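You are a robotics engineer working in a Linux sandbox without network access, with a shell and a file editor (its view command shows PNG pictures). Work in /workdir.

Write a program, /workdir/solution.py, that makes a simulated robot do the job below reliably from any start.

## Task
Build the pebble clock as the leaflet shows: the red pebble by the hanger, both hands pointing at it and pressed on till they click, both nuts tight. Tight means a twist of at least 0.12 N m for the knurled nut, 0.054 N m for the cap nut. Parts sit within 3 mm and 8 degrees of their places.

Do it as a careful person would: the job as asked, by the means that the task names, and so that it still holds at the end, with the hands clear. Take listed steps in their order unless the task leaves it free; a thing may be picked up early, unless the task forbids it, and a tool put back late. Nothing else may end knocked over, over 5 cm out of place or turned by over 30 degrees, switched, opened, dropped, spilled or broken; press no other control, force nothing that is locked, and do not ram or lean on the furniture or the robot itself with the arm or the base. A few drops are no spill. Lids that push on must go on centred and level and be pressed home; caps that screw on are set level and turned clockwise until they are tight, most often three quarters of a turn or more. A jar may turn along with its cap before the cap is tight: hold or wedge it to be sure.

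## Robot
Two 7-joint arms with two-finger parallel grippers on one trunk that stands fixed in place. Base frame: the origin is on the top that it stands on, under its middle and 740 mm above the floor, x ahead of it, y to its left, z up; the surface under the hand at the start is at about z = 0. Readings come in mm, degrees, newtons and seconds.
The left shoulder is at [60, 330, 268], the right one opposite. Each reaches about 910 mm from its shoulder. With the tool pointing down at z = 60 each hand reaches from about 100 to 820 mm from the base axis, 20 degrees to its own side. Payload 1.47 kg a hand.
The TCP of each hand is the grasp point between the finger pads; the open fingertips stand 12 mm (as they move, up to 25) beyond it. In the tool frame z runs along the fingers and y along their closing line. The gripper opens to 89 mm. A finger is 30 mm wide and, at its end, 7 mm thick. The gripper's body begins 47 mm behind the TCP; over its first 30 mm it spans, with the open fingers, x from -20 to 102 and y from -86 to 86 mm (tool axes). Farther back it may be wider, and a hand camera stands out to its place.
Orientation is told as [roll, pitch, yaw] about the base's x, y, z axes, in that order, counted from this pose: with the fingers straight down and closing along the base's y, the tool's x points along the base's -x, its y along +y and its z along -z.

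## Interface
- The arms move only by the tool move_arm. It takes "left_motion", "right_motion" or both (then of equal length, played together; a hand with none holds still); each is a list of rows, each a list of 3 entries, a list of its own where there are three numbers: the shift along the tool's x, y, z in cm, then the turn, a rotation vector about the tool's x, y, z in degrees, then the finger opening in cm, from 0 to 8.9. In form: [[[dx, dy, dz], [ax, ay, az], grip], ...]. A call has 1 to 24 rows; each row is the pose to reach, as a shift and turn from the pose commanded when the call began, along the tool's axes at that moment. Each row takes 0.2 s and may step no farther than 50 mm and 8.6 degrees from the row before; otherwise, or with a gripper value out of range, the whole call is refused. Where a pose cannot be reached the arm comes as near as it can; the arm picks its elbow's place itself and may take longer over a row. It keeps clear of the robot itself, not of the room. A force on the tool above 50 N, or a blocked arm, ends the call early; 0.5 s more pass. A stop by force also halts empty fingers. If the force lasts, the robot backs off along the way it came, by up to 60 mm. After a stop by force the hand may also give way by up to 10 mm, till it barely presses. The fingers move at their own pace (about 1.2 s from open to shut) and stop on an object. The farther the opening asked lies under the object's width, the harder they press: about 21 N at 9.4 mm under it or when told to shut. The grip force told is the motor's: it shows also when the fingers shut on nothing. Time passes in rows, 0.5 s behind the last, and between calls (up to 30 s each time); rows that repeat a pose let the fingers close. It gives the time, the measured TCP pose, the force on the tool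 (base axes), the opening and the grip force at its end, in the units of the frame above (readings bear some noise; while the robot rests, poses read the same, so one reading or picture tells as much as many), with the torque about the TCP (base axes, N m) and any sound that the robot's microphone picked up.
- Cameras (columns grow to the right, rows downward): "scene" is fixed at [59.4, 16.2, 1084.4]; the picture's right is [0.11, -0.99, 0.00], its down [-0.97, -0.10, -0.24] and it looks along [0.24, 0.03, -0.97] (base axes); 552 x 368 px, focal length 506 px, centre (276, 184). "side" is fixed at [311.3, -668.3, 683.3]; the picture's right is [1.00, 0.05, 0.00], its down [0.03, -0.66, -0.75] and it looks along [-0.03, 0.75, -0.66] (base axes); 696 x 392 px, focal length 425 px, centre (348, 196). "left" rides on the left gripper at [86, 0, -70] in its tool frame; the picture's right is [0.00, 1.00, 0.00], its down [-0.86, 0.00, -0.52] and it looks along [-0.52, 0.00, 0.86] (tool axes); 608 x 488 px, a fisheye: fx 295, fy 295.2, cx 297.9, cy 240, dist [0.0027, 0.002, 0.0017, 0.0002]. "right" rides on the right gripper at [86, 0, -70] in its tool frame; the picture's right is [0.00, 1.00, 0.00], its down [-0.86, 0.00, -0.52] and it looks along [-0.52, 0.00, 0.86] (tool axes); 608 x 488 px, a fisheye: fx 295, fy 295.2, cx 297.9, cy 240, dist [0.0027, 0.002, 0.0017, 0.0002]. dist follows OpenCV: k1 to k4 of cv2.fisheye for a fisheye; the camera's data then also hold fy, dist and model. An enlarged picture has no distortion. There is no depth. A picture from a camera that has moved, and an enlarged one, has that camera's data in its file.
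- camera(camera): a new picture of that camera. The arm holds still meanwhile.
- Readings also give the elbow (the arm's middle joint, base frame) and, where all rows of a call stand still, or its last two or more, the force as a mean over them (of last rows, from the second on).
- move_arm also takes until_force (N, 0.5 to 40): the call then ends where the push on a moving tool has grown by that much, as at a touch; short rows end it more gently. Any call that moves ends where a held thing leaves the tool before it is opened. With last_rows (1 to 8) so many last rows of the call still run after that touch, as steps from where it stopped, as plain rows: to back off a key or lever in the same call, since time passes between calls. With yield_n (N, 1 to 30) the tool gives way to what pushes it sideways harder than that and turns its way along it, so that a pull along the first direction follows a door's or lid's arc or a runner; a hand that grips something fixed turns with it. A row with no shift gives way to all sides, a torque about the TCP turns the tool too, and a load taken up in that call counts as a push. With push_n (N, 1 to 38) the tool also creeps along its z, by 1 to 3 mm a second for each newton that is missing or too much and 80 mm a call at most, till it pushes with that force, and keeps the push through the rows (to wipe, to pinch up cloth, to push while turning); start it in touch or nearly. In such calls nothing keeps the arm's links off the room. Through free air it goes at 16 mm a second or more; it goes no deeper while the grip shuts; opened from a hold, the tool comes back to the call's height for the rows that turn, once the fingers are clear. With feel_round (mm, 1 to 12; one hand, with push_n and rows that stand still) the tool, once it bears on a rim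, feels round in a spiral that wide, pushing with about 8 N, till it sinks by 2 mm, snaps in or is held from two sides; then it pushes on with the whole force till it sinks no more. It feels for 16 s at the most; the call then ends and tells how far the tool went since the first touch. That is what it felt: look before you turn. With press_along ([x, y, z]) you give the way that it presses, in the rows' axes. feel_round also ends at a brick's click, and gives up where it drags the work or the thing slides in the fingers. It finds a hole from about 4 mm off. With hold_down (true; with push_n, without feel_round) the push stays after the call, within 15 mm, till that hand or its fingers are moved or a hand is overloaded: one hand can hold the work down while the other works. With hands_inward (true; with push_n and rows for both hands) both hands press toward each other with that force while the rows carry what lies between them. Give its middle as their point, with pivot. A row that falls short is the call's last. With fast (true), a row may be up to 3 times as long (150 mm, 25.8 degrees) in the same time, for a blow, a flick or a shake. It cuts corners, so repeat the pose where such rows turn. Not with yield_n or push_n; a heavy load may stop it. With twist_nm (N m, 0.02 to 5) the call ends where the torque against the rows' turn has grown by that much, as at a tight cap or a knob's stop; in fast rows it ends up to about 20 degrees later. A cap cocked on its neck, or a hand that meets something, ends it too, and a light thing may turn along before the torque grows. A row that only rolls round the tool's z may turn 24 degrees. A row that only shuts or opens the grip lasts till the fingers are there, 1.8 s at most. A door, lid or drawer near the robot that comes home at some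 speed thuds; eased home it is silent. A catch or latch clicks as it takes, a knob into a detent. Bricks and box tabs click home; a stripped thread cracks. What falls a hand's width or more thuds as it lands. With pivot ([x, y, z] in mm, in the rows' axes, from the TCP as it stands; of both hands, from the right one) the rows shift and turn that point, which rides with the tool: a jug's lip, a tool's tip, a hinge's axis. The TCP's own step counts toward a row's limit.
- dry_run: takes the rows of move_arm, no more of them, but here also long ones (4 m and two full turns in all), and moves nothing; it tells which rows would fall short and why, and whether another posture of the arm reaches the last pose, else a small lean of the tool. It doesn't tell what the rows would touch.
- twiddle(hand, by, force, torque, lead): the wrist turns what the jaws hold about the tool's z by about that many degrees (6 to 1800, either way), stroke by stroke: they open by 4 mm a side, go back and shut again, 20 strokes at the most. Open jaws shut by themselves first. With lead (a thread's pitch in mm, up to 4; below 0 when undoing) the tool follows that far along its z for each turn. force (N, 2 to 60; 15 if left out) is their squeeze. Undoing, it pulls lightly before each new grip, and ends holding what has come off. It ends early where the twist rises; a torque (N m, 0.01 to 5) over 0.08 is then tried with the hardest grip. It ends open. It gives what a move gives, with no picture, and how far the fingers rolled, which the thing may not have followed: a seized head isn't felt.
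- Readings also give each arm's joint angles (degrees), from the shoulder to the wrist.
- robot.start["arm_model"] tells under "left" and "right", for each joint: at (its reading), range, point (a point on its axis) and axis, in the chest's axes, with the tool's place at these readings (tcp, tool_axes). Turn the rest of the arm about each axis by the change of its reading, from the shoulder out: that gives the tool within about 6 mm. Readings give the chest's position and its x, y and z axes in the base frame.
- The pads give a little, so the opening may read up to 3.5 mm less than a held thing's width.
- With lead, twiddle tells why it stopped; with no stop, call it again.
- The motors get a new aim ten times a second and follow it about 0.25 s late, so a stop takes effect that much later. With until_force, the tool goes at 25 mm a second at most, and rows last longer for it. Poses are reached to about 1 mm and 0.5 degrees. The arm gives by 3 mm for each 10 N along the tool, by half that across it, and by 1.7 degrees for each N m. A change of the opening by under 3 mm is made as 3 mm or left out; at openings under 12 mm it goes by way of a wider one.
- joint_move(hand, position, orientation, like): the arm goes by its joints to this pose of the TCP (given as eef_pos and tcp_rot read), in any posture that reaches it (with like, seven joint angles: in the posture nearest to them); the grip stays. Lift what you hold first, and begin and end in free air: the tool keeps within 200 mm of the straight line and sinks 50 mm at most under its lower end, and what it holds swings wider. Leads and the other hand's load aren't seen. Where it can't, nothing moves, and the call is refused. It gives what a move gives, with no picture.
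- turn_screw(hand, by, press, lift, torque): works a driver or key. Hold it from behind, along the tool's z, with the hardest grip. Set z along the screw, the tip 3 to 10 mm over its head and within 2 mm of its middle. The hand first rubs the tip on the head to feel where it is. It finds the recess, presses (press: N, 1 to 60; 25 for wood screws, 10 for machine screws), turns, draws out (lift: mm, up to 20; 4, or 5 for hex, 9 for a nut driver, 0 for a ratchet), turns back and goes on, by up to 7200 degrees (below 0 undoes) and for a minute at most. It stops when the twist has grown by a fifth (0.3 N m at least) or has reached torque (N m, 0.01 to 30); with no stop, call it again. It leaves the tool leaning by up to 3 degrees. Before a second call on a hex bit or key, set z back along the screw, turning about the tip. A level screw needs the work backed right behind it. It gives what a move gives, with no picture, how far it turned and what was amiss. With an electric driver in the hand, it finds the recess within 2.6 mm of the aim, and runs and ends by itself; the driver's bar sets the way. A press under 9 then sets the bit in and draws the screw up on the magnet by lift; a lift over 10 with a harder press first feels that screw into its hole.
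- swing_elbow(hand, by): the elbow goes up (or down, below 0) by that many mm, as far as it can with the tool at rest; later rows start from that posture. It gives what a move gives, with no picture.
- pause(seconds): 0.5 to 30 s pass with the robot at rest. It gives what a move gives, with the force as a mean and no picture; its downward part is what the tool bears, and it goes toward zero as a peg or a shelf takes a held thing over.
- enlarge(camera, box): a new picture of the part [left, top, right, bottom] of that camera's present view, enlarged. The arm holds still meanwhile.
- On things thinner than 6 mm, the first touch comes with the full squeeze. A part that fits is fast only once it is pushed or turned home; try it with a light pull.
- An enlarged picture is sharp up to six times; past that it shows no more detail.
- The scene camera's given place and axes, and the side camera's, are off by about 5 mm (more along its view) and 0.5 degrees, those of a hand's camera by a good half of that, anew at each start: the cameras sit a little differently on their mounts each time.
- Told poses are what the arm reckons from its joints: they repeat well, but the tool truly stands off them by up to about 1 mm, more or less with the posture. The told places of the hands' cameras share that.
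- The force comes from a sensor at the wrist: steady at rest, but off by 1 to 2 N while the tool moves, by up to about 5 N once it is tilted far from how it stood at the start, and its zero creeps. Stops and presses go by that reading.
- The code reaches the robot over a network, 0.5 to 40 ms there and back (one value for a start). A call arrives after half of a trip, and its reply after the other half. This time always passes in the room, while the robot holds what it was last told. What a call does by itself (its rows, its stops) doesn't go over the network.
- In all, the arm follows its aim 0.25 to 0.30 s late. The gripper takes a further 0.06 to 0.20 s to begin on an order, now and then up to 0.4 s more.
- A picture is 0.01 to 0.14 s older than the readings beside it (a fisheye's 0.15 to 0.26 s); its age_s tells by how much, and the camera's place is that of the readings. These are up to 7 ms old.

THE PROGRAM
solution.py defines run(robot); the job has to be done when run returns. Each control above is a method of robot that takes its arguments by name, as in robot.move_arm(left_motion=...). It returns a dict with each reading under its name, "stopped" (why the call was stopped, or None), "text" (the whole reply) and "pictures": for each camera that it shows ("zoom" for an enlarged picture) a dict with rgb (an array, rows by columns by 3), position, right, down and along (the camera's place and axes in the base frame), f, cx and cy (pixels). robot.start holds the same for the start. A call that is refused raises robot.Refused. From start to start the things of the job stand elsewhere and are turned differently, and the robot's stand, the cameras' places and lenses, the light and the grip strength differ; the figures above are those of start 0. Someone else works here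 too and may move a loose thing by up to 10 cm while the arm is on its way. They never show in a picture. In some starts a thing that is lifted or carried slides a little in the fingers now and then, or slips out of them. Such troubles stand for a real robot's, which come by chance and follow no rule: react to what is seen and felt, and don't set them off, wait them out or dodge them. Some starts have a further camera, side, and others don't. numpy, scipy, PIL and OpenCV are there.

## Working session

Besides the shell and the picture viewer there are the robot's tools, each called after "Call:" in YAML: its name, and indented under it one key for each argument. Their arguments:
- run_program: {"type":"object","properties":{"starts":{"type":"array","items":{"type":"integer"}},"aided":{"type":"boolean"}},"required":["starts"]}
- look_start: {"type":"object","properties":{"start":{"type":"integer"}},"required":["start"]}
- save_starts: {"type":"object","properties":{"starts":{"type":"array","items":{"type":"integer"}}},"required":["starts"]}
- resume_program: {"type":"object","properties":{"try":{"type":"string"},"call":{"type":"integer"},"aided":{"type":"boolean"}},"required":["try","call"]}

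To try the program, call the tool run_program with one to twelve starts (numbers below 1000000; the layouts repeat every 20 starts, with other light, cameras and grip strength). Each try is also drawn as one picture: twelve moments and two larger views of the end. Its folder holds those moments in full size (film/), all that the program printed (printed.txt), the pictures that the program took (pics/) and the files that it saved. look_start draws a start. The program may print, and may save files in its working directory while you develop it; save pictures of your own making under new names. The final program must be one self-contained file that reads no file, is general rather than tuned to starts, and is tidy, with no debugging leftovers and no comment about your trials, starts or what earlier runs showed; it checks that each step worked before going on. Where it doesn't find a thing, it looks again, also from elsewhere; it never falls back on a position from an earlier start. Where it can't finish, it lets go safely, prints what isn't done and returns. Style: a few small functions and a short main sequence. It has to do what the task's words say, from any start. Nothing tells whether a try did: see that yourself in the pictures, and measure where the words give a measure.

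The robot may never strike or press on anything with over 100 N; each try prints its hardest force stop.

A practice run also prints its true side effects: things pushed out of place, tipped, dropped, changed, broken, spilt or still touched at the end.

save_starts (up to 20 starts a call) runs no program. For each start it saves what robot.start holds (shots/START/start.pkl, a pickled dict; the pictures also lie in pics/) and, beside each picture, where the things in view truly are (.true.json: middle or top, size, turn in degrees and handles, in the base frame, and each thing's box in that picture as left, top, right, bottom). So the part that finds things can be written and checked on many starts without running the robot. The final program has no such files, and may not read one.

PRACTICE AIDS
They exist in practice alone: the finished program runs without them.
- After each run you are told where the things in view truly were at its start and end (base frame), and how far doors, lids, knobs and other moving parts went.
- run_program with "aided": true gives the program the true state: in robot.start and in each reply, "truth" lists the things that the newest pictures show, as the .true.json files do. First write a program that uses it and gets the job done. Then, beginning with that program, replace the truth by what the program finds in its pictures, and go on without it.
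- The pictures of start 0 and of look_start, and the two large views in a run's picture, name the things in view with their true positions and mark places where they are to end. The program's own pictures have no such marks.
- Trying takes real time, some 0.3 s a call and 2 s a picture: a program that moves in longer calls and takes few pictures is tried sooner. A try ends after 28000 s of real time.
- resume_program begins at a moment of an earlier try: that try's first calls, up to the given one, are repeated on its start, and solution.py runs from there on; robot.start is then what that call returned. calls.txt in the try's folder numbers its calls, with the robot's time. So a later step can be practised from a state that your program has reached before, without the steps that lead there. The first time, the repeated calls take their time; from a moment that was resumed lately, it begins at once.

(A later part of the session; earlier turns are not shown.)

View /workdir/v/a.png

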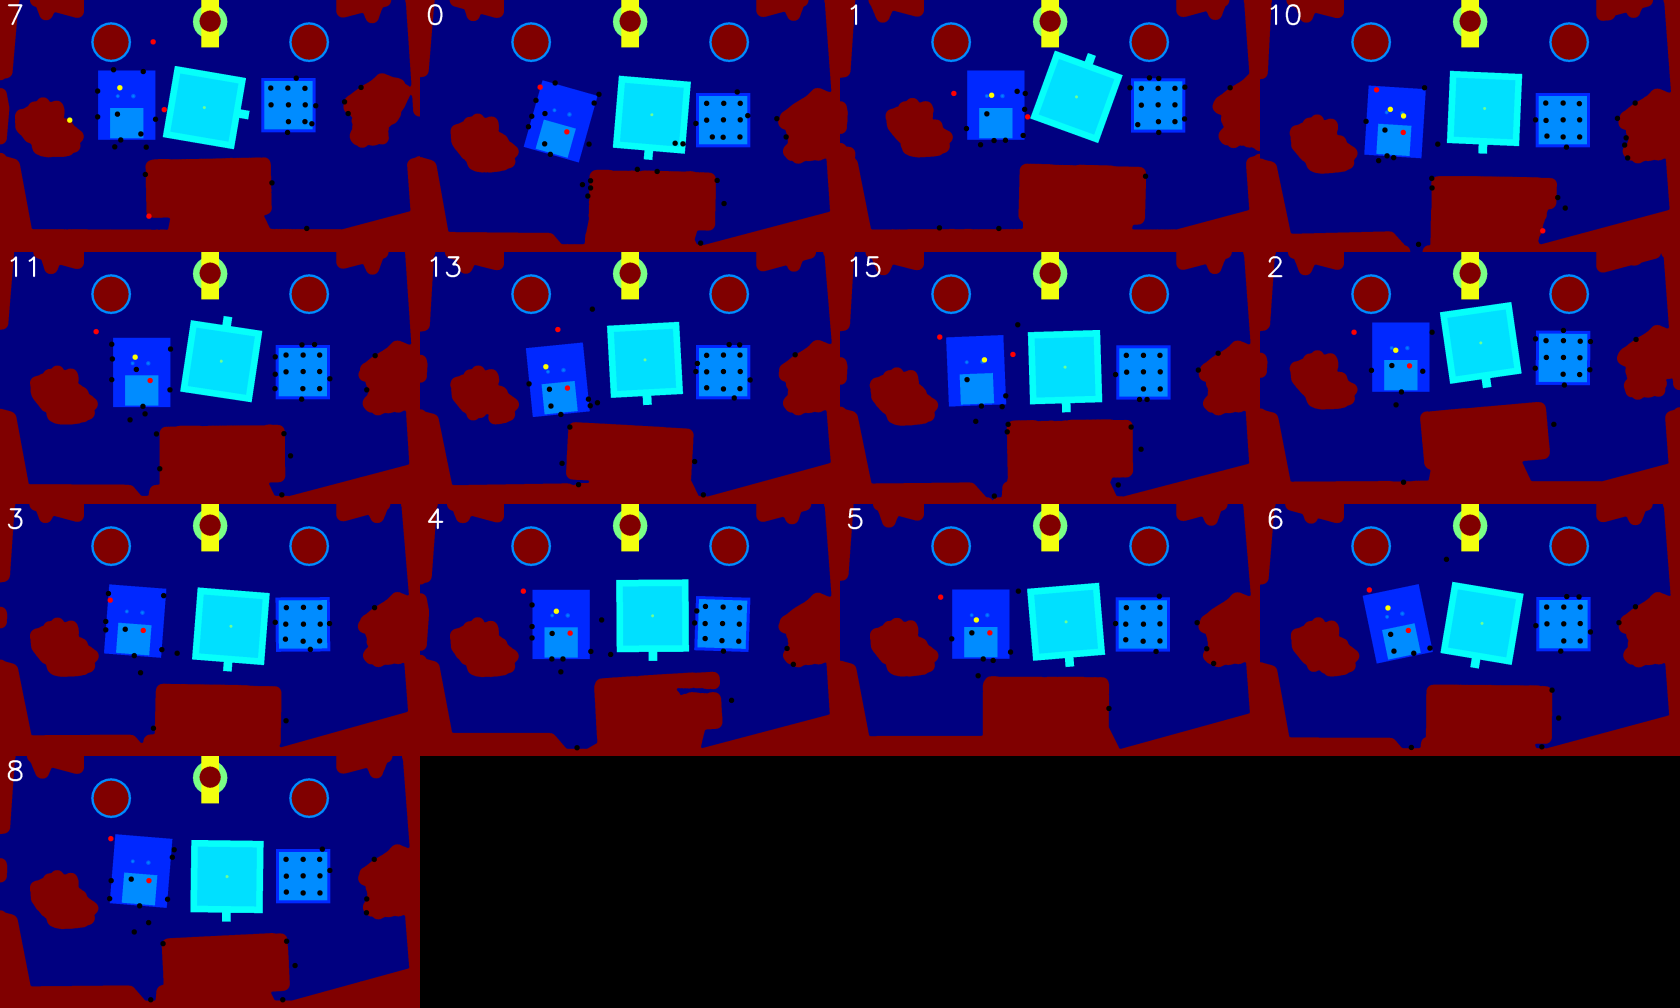

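```bash
cd /workdir && ls && cat src/a_base.py src/b_kit.py
```

```text
base.py
cal.py
col.py
e1.py
e10.py
e11.py
e12.py
e13.py
e14.py
e15.py
e16.py
e2.py
e3.py
e4.py
e5.py
e6.py
e7.py
e8.py
e9.py
lib.py
m1.py
m2.py
mont.py
off.py
pics
radii.pkl
runs
shape.py
shape2.py
shape_black.pkl
shape_grey.pkl
shape_red.pkl
shots
solution.py
src
start0
t1.py
tr.py
v
"""Builds the pebble clock. Lengths are in mm, angles in degrees, all in the base frame."""
import itertools

import cv2
import numpy as np
from scipy.optimize import least_squares
from scipy.spatial import ConvexHull
from scipy.spatial.transform import Rotation

UP = np.array([0., 0., 1.])
DOWN = np.diag([-1., 1., -1.])
CAMERA = np.array([86.5, 0., -70.])     # the hand camera in the tool frame
TIP = 24.8                              # fingertips beyond the TCP at small openings


class Trouble(Exception):
    """A step did not go as planned; looking again and retrying may help."""


# ---------------------------------------------------------------- geometry

def unit(v):
    v = np.asarray(v, float)
    return v / np.maximum(np.linalg.norm(v, axis=-1, keepdims=True), 1e-9)


def dist(a, b):
    return np.linalg.norm(np.subtract(a, b), axis=-1)


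def rot(vector):
    return cv2.Rodrigues(np.radians(np.asarray(vector, float)))[0]


def rotvec(R):
    return Rotation.from_matrix(R).as_rotvec(degrees=True)


def spin(angle):
    return rot(UP * angle)


def tool(yaw, lean=0):
    """A tool orientation; a lean above 0 lifts the camera's side."""
    return spin(yaw) @ rot([0, lean, 0]) @ DOWN


def heading(v):
    return np.degrees(np.arctan2(v[1], v[0]))


def angle(a, b):
    return np.degrees(np.arccos(np.clip((unit(a) * unit(b)).sum(-1), -1, 1)))


def wrap(a):
    return (a + 180) % 360 - 180


def grid(*axes):
    return np.array(list(itertools.product(*axes)), float)


def circle(radius, z, n=24):
    a = np.arange(n) * 2 * np.pi / n
    return np.c_[radius * np.cos(a), radius * np.sin(a), np.full(n, z)]


# ---------------------------------------------------------------- the kit

FACE, FRAME, INNER, OUTER, RING = 34., 42., 99., 120., 68.   # the dial's heights and half widths
SHAFT, PEG, WALL = 66.5, 10., 285.

# The stones' radii in tenths of a mm, along a spiral of 160 directions from top to peg.
RED_STONE = """
    100 99 102 103 98 106 103 104 107 100 111 109 101 112 106 114 112 101 118 114 106 116 110
    123 117 100 124 115 118 114 105 130 119 105 123 118 128 117 101 130 116 117 118 110 137 124
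    104 127 118 130 115 102 134 120 117 123 120 138 121 103 123 117 130 116 108 139 128 116 122
    124 134 116 104 124 123 129 120 119 141 125 112 118 124 130 115 111 131 132 128 120 129 134
    120 113 120 131 126 117 121 140 134 126 119 133 124 118 118 129 139 126 116 127 131 127 125
    122 136 120 116 121 135 137 127 117 126 122 121 123 127 135 121 116 120 127 126 123 120 124
    118 116 117 118 118 113 113 113 111 110 108 107 105 104 103 101 100 98 97 96 95 94"""
BLACK_STONE = """
    90 93 91 93 95 91 97 96 95 99 94 102 101 95 104 101 102 104 97 108 107 102 109 104 110 108
    102 109 110 110 111 107 113 110 111 114 111 113 111 113 112 109 115 112 113 120 111 119 114
    112 116 109 121 119 107 120 116 113 119 112 126 119 110 118 109 119 128 111 123 120 116 117
    109 128 128 110 121 111 118 122 115 127 128 117 115 107 128 135 115 123 116 122 115 111 130
    141 121 116 108 127 126 119 124 126 127 112 108 130 143 124 119 114 124 117 114 123 136 129
    113 110 124 131 120 119 124 122 114 113 122 133 124 117 118 119 123 116 118 123 119 116 115
    117 117 114 113 114 112 110 108 107 105 104 103 101 100 98 97 96 95 94"""
GREY_STONE = """
    72 72 75 73 74 76 73 77 74 76 80 75 78 77 76 83 78 80 82 77 83 78 81 89 81 84 81 80 91 82 86
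    90 83 86 79 85 99 87 85 86 86 92 83 88 97 89 85 83 90 104 88 87 90 93 88 85 92 103 90 86 88
    99 100 90 93 96 96 87 91 102 112 89 90 93 106 96 93 102 104 93 91 96 114 114 91 99 101 102
    96 99 115 116 93 98 102 112 109 98 114 112 99 103 105 123 125 96 111 112 106 110 105 126 127
    100 114 109 117 123 105 124 120 105 115 109 128 132 108 122 112 115 120 113 126 126 113 118
    111 122 121 117 118 116 114 113 111 113 112 110 108 107 105 104 103 101 100 98 97 96 95 94"""


def cylinder(radius, low, high):
    return np.vstack([circle(radius, z) for z in (low, (low + high) / 2, high)])


def pebble(radii):
    k = np.arange(160) + .5
    z, a = 1 - k / 80, k * np.pi * (3 - 5 ** .5)
    spiral = np.c_[np.sqrt(1 - z * z)[:, None] * np.c_[np.cos(a), np.sin(a)], z]
    return [spiral * np.array(radii.split(), float)[:, None] / 10, cylinder(3, -19, -9)]


def clock_hand(length, widest, half):
    edge = [(4, 2.9), (4, -2.9), (widest, half), (widest, -half), (length, 0)]
    return [cylinder(7.5, -4.5, 4.5), np.array([(x, y, z) for x, y in edge for z in (-4.5, -2.8)])]


# Each part is a list of convex pieces. The first is gripped; z is up and x along the blade.
SHAPES = {
    'red pebble': pebble(RED_STONE),
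    'black pebble': pebble(BLACK_STONE),
    'grey pebble': pebble(GREY_STONE),
    'hour hand': clock_hand(38.3, 23.5, 5.4),
    'minute hand': clock_hand(54.3, 34, 4.1),
    'knurled nut': [cylinder(10.4, -4, 4)],
    'cap nut': [np.vstack([cylinder(7.5, -4.6, 4.6), circle(6.5, 7.1), circle(3, 8)])],
}
COLOURS = {'red pebble': 'red', 'black pebble': 'dark', 'grey pebble': 'dark', 'hour hand': 'dark',
           'minute hand': 'red', 'knurled nut': 'brass', 'cap nut': 'brass'}
SEATS = {'red pebble': 43., 'black pebble': 43., 'grey pebble': 43., 'hour hand': 47.5,
         'minute hand': 57.3, 'knurled nut': 38., 'cap nut': 66.5}
MARKS = ['red pebble'] + ['grey pebble' if hour % 3 else 'black pebble' for hour in range(1, 12)]


class Part:
    def __init__(self, kind, p, R):
        self.kind, self.p, self.R = kind, np.array(p, float), R

    def pieces(self):
        return [piece @ self.R.T + self.p for piece in SHAPES[self.kind]]

    def points(self):
        return np.vstack(self.pieces())

    def tilt(self):
        return angle(self.R[:, 2], UP)

    def moved(self, p, R):
        """This part as seen from outside a frame at (p, R) in which it is now given."""
        return Part(self.kind, p + R @ self.p, R @ self.R)

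    def within(self, p, R):
        return self.moved(-R.T @ p, R.T)


def gripper_boxes(gap):
    """Boxes (x, y and z limits in the tool frame) around the two fingers and the rest of the hand."""
    g = gap / 2
    tip = TIP - max(0, gap - 40) ** 2 / 190
    fingers = [box for s in (-1, 1) for box in (
        ((-15.5, 15.5), (s * g, s * (g + 7)), (tip - 40, tip)),
        ((-9, 9), (s * g, s * (g + 13.5)), (tip - 45, tip - 9)))]
    body = [((-14, 14), (-g - 30, g + 30), (-50, tip - 45)), ((-20, 20), (-g - 50, g + 50), (-75, -38)),
            ((-40, 40), (-52, 52), (-130, -53)), ((38, 103), (-22, 22), (-105, -60)),
            ((-62, -30), (-28, 28), (-125, -78)), ((-50, 50), (-50, 50), (-290, -130))]
    return fingers + body
```

```bash
cd /workdir && cat src/c_see.py src/d_table.py
```

```text
# ---------------------------------------------------------------- pictures

CORNER, SIZE = np.array([-80., -700.]), (840, 1400)    # maps have 1 mm cells: x down, y across


def disc(diameter):
    return cv2.getStructuringElement(cv2.MORPH_ELLIPSE, (int(diameter) | 1,) * 2)


def morph(mask, how, diameter):
    return cv2.morphologyEx(mask.astype(np.uint8), how, disc(diameter)) > 0


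def contours(mask):
    found = cv2.findContours(mask.astype(np.uint8), cv2.RETR_EXTERNAL, cv2.CHAIN_APPROX_NONE)[0]
    return sorted(found, key=cv2.contourArea, reverse=True)


def fill(shape, outlines):
    mask = np.zeros(shape, np.uint8)
    for points in outlines:
        hull = cv2.convexHull(np.round(np.clip(points, -3e4, 3e4) * 8).astype(np.int32))
        cv2.fillConvexPoly(mask, hull, 1, shift=3)
    return mask > 0


def cells(points):
    return (np.asarray(points)[..., :2] - CORNER)[..., ::-1]


def lookup(image, uv):
    u, v = np.moveaxis(np.rint(uv).astype(np.int32), -1, 0)
    return image[np.clip(v, 0, image.shape[0] - 1), np.clip(u, 0, image.shape[1] - 1)]


def sample(image, uv):
    return cv2.remap(image, uv.astype(np.float32), None, cv2.INTER_LINEAR, borderMode=cv2.BORDER_REPLICATE)


class View:
    """An enlarged picture of a hand camera, with that camera's calibration applied."""

    def __init__(self, picture, arm):
        self.arm, self.pose, self.gap = arm, arm.pose(), arm.gap()
        self.rgb = cv2.GaussianBlur(picture['rgb'].astype(np.float32), (0, 0), 1.)
        self.shape, self.f = self.rgb.shape[:2], picture['f']
        self.centre = np.array([picture['cx'], picture['cy']])
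        u, _, v = np.linalg.svd(np.array([picture[k] for k in ('right', 'down', 'along')]).T)
        self.told = np.array(picture['position']), u @ v
        self.correct(arm.mount, arm.bias)

    def correct(self, mount, bias):
        p, A = self.told
        self.p, self.A = p + A @ mount[:3] + bias, A @ rot(mount[3:])
        return self

    def px(self, points):
        d = (np.asarray(points, float) - self.p) @ self.A
        return d[..., :2] / np.maximum(d[..., 2:], 1) * self.f + self.centre

    def ray(self, uv):
        d = (np.asarray(uv, float) - self.centre) / self.f
        return unit(np.concatenate([d, np.ones_like(d[..., :1])], -1) @ self.A.T)

    def on(self, uv, z):
        d = self.ray(uv)
        return self.p + d * ((z - self.p[2]) / d[..., 2:])

    def scale(self, point):
        return self.f / dist(self.p, point)

    def shows(self, points):
        uv = self.px(points)
        return ((uv >= 0) & (uv < self.shape[::-1])).all(-1)

    def cover(self, solids):
        """The pixels covered by these convex solids."""
        return fill(self.shape, [self.px(s) for s in solids])

    def fingers(self):
        p, R = self.pose
        return self.cover([grid(*box) @ R.T + p for box in gripper_boxes(self.gap)[:4]])

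    def flat(self, image, z):
        """The image as a map of the level plane at height z."""
        corners = np.float32([[0, 0], [0, 400], [400, 400], [400, 0]])
        H = cv2.getPerspectiveTransform(corners, np.float32(cells(self.on(corners, z))))
        return cv2.warpPerspective(image.astype(np.float32), H, SIZE[::-1])

    def colour(self, name):
        """The pixels of one material, told by their colour against the dial's white."""
        r, g, b = np.moveaxis(np.log(self.rgb / self.arm.white + .03), -1, 0)
        warm, green, light = r - b, g - (r + b) / 2, (r + g + b) / 3
        plain = (green > -.09) & (green < .13)
        if name == 'dark':
            return plain & (warm > -.35) & (((warm < -.065) & (light < -.2)) | ((warm < .1) & (light < -.7)))
        return {'blue': warm < -.35, 'wood': plain & (warm > .1) & (warm < .4),
                'red': (green < -.09) & (warm > .15), 'brass': (green > .13) & (warm > 0)}[name]


# ---------------------------------------------------------------- fitting a part to its outlines

TURNS = Rotation.random(1500, random_state=0).as_matrix()


def outline(view, mask, hidden, near, reach):
    """The planes that graze the blob of the mask near a point: their normals and offsets."""
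    scale = view.scale(near)
    mask = morph(morph(mask & ~hidden, cv2.MORPH_OPEN, .6 * scale), cv2.MORPH_CLOSE, 1.6 * scale)
    spot = view.px(near)
    blobs = [(cv2.pointPolygonTest(c, tuple(map(float, spot)), True) / scale, cv2.contourArea(c) / scale ** 2, c)
             for c in contours(mask)[:8]]
    blobs = [(min(inside, 0) + area ** .5, c) for inside, area, c in blobs if inside > -reach and area > 12]
    if not blobs:
        return np.zeros((0, 4))
    c = max(blobs, key=lambda b: b[0])[1][:, 0].astype(float)
    k = max(2, int(.9 * scale))
    along = unit(sum(np.roll(c, -i, 0) - np.roll(c, i, 0) for i in range(1, k + 1)))
    c, along = c[::k], along[::k]
    out = np.c_[-along[:, 1], along[:, 0]]
    steps = np.linspace(-.9, .9, 19) * scale
    profile = sample(view.rgb, c[:, None] + out[:, None] * steps[:, None])
    contrast = dist(profile[:, 4:], profile[:, :-4])
    c = c + out * steps[2:-2][contrast.argmax(1), None]
    beyond = c + out * scale
    good = (contrast.max(1) > 9) & ~lookup(hidden, beyond) & ((beyond > 0) & (beyond < view.shape[::-1])).all(1)
    normals = unit(np.cross(view.ray(c + along), view.ray(c)))[good]
    return np.c_[normals, normals @ view.p]


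def misfit(pieces, planes, p, R):
    """For each pose and plane: the gap to the nearest piece, and the lever of the point that touches."""
    normals = (planes[:, :3] @ R).astype(np.float32)
    tops = np.stack([piece[(normals @ piece.T.astype(np.float32)).argmax(-1)] for piece in pieces])
    gaps = (tops * normals).sum(-1) + p @ planes[:, :3].T - planes[:, 3]
    nearest = abs(gaps).argmin(0)[None]
    return (np.take_along_axis(gaps, nearest, 0)[0],
            np.take_along_axis(tops, nearest[..., None], 0)[0] @ R.transpose(0, 2, 1))


def settle(pieces, planes, p, R, widths, firm):
    """Robust Gauss-Newton steps for many poses at once; firm (6 x 6) holds them near their start."""
    n, total = planes[:, :3], np.zeros((len(p), 6, 1))
    for width in widths:
        gaps, levers = misfit(pieces, planes, p, R)
        J = np.concatenate([np.broadcast_to(n, levers.shape), np.cross(levers, n) * np.pi / 180], -1)
        JW = (J / (1 + (gaps[..., None] / width) ** 2) ** 2).transpose(0, 2, 1)
        step = -np.linalg.solve(JW @ J + firm + np.diag([.1] * 3 + [.002] * 3), JW @ gaps[..., None] + firm @ total)
        total += step
        p, R = p + step[:, :3, 0], Rotation.from_rotvec(step[:, 3:, 0], degrees=True).as_matrix() @ R
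    gaps = misfit(pieces, planes, p, R)[0]
    return p, R, (1 / (1 + (gaps / widths[-1]) ** 2)).mean(1)


def recognise(kind, planes):
    """The pose of such a part that best explains the outlines, and how well (0 to 1)."""
    pieces = SHAPES[kind][:1 if 'pebble' in kind else 2]
    middle = np.linalg.lstsq(np.c_[planes[:, :3], np.ones(len(planes))], planes[:, 3], rcond=None)[0][:3]
    R = TURNS if 'pebble' in kind else TURNS[:500]
    p = middle - R @ np.mean([piece.mean(0) for piece in pieces], 0)
    for every, widths, keep in ((len(planes) // 60 + 1, (4, 1.5, .8), 120), (2, (1, .6, .4, .3), 10), (1, (.3,) * 6, 1)):
        p, R, score = settle(pieces, planes[::every], p, R, widths, np.zeros((6, 6)))
        best = np.argsort(-score)[:keep]
        p, R, score = p[best], R[best], score[best]
    flip = kind == 'knurled nut' and R[0, 2, 2] < 0
    return Part(kind, p[0], R[0] @ DOWN if flip else R[0]), score[0]


def follow(part, pieces, planes, axes, give):
    """The pose near the expected one; give is how far it may be off along and about the axes."""
    frame = np.kron(np.eye(2), axes)
    firm = frame @ np.diag(.5 / np.square(give)) @ frame.T
    p, R, score = settle(pieces, planes, part.p[None], part.R[None], (5, 3, 2, 1.2, .8, .5, .4, .4), firm)
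    return Part(part.kind, p[0], R[0]), score[0]


def filled(view, part, hidden):
    """The share of the part's visible silhouette that has the part's colour."""
    pieces = part.pieces()[:1 if 'pebble' in part.kind else 2]
    inside = view.cover(pieces) & ~hidden
    mask = morph(view.colour(COLOURS[part.kind]), cv2.MORPH_CLOSE, 3 * view.scale(part.p))
    return (mask & inside).sum() / max(inside.sum(), 1)


# ---------------------------------------------------------------- the table

class Dial:
    """The dial's pose; its x axis points to the hanger."""

    def __init__(self, x, y, yaw):
        self.p, self.yaw, self.R = np.array([x, y, 0.]), yaw, spin(yaw)

    def at(self, points):
        return np.asarray(points, float) @ self.R.T + self.p

    def holes(self):
        return self.at(circle(RING, FACE, 12) * [1, -1, 1])

    def solids(self):
        """The four sides of the frame, then the hanger."""
        side = grid((INNER, OUTER), (-OUTER, OUTER), (FACE, FRAME))
        hanger = grid((OUTER, 150), (-14, 14), (30, FRAME))
        return [self.at(side @ spin(a).T) for a in (0, 90, 180, 270)] + [self.at(hanger)]

    def body(self):
        return self.at(grid((-OUTER, OUTER), (-OUTER, OUTER), (21, FRAME)))


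def find_dial(views):
    """The dial's rough pose up to quarter turns: a light square within a dark frame."""
    seen = sum(v.flat(~v.fingers(), 38) for v in views)
    light = sum(v.flat(np.log(v.rgb[..., 1] + 5) * ~v.fingers(), 38) for v in views) / np.maximum(seen, 1e-3)
    light = cv2.resize(np.where(seen > .5, light, np.median(light[seen > .5])), None, fx=.5, fy=.5)
    best = (0,)
    for yaw in range(0, 90, 3):
        square = [fill((181, 181), [(grid((-h, h), (-h, h), [0]) @ spin(yaw).T)[:, 1::-1] / 2 + 90])
                  for h in (84, 96, 103, 116)]
        inner, frame = square[1] & ~square[0], square[3] & ~square[2]
        match = cv2.filter2D(light, -1, inner / inner.sum() - frame / frame.sum())
        best = max(best, (match.max(), *(np.array(np.unravel_index(match.argmax(), match.shape)) * 2 + CORNER), yaw))
    if best[0] < .7:
        raise Trouble('the dial is not in view')
    return Dial(*best[1:])


def refine_dial(dial, views, reach=9):
    """The dial's exact pose from the inner edges of its frame, or None if they are not there."""
    steps, rows = np.arange(-reach, reach, .25), []
    for view, side in itertools.product(views, (0, 90, 180, 270)):
        R = dial.R @ spin(side)
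        z = FRAME if (view.p - dial.p) @ R[:, 0] > INNER else FACE
        along = np.arange(-84, 85, 4.)
        scan = grid(along, INNER + steps, [z])[:, [1, 0, 2]].reshape(len(along), -1, 3) @ R.T + dial.p
        profile = sample(view.rgb[..., 1] / view.arm.white[1], view.px(scan))
        fall = profile[:, :-4] - profile[:, 4:]
        good = (fall.max(1) > .13) & view.shows(scan).all(1) & ~lookup(view.fingers(), view.px(scan)).any(1)
        rows += [(*R[:2, 0], -np.radians(s), steps[2:-2][k]) for s, k in zip(along[good], fall.argmax(1)[good])]
    rows = np.array(rows).reshape(-1, 4)
    if len(rows) < 25:
        return None
    fit = least_squares(lambda x: rows[:, :3] @ x - rows[:, 3], np.zeros(3), loss='cauchy', f_scale=.4)
    agree = rows[abs(fit.fun) < .9, :2]
    if np.linalg.eigvalsh(agree.T @ agree)[0] < 8 or len(agree) < .55 * len(rows):
        return None
    return Dial(*(dial.p[:2] + fit.x[:2]), dial.yaw + fit.x[2])


def turn_to_hanger(dial, views):
    brass = np.max([v.flat(v.colour('brass'), 38) for v in views], 0)
    choices = [Dial(*dial.p[:2], dial.yaw + a) for a in (0, 90, 180, 270)]
    shares = [lookup(brass, cells(d.at(circle(9, 0) + [136, 0, 0]))).mean() for d in choices]
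    if max(shares) < .4:
        raise Trouble('the hanger is not in view')
    return choices[np.argmax(shares)]


def find_mats(views):
    """The two blue mats with their racks, and the nuts' posts, as lists of solids."""
    seen = sum(v.flat(~v.fingers(), 8) for v in views)
    blue = sum(v.flat(v.colour('blue') & ~v.fingers(), 8) for v in views) / np.maximum(seen, .5) > .55
    blocks, posts = [], []
    for c in contours(morph(blue, cv2.MORPH_OPEN, 9)):
        (u, v), (a, b), turn = cv2.minAreaRect(c)
        if cv2.contourArea(c) < 18000:
            break
        p, R = np.r_[CORNER + (v, u), 0], spin((45 - turn) % 90 - 45)
        if max(a, b) < 205:
            shapes = [grid((-h, h), (-h, h), (0, z)) for h, z in ((90, 8), (80, 20))]
        else:
            shapes = [grid((-115, 115), (-95, 95), (0, 8)), grid((10, 110), (-55, 55), (0, 20))]
            posts += [(cylinder(r, 8, z) + [-30, y, 0]) @ R.T + p
                      for y, r, z in ((22, 7, 14), (22, 3, 19), (-30, 6, 14), (-30, 3, 19))]
        blocks += [s @ R.T + p for s in shapes]
    return blocks, posts


def find_walls(views, known):
    """The map of large unknown things, such as the leaflet and the cloths, and of unseen places."""
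    bare = np.max([v.flat(morph(v.colour('wood'), cv2.MORPH_OPEN, 7), 0) for v in views], 0) > .5
    bare = morph(bare, cv2.MORPH_OPEN, 7) | fill(SIZE, [cells(s) for s in known])
    labels = cv2.connectedComponents(bare.astype(np.uint8))[1]
    table = labels == np.bincount(labels[bare]).argmax()
    return morph(morph(~table, cv2.MORPH_CLOSE, 9), cv2.MORPH_OPEN, 45)


def raise_to(heights, solids):
    for solid in sorted(solids, key=lambda s: s[:, 2].max()):
        inside = fill(SIZE, [cells(solid)])
        heights[inside] = np.maximum(heights[inside], solid[:, 2].max())
    return heights


STAND = [grid((-80, 77), (-29, 29), (0, 108)), cylinder(57, 0, 70) - [8, 0, 0], cylinder(35, 0, WALL) - [10, 0, 0],
         *(cylinder(r, 0, z) + [60, y, 0] for y in (-330, 330) for r, z in ((66, 20), (58, WALL)))]


class Table:
    """What is known of the things on the table."""

    def __init__(self):
        self.dial, self.blocks, self.posts = None, [], []
        self.walls = np.ones(SIZE, bool)
        self.loose, self.fitted = [], {}        # fitted: by place, in the dial's frame

    def parts(self, but=None):
        fitted = [part.moved(self.dial.p, self.dial.R) for part in self.fitted.values()]
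        return [part for part in self.loose if part is not but] + fitted

    def clutter(self, but=None):
        """The solids that can hide a part or be mistaken for it."""
        if self.dial is None:
            return []
        shaft = [self.dial.at(cylinder(4.5, FACE, z)) for z in (FRAME, SHAFT)]
        return (self.dial.solids() + shaft + self.posts + STAND[:2]
                + [piece for part in self.parts(but) for piece in part.pieces()])

    def ground(self):
        face = [self.dial.at(grid((-INNER, INNER), (-INNER, INNER), [FACE]))] if self.dial else []
        return raise_to(np.zeros(SIZE, np.float32), self.blocks + face)

    def heights(self, but=None, more=()):
        return raise_to(np.maximum(self.ground(), self.walls * np.float32(WALL)), self.clutter(but) + STAND + list(more))

    def hidden(self, view, near, but=None):
        """The pixels in which a part near this point cannot be told from other things."""
        solids = [s for s in self.clutter(but) if dist(s[:, :2], near[:2]).min() < 260]
        if near[2] < FACE - 8:
            solids.append(self.dial.body())
        return morph(view.cover(solids) | view.fingers(), cv2.MORPH_DILATE, 2.4 * view.scale(near))

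    def map(self, views):
        self.blocks, self.posts = find_mats(views)
        near_stand = grid((-80, 110), (-420, 420), [0])
        self.walls = find_walls(views, self.blocks + [self.dial.body(), near_stand])

    def strays(self, views):
        """Colour and rough place of the part-sized blobs that nothing known explains, largest first."""
        ground, walls, found = self.ground(), morph(self.walls, cv2.MORPH_ERODE, 11), []
        holes = [circle(4, 0) + hole for hole in self.dial.holes()]
        for view, colour in itertools.product(views, ('brass', 'red', 'dark')):
            scale = view.f / view.p[2]
            known = view.cover(self.clutter() + holes + STAND) | view.fingers()
            mask = view.colour(colour) & ~morph(known, cv2.MORPH_DILATE, 6 * scale)
            for c in contours(morph(morph(mask, cv2.MORPH_OPEN, 3 * scale), cv2.MORPH_CLOSE, 3 * scale)):
                middle, z = c[:, 0].mean(0), FACE + 8
                for _ in range(2):
                    z = lookup(ground, cells(view.on(middle, z))) + 9
                p = view.on(middle, z)
                area = cv2.contourArea(np.float32(view.on(c[:, 0], z)[:, :2]))
                if 55 < area < 1700 and p[0] > 20 and not lookup(walls, cells(p)):
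                    found.append((angle(view.p - p, UP) - min(area, 250) / 8, colour, p))
        return [(colour, p) for _, colour, p in sorted(found, key=lambda f: f[0])]
```

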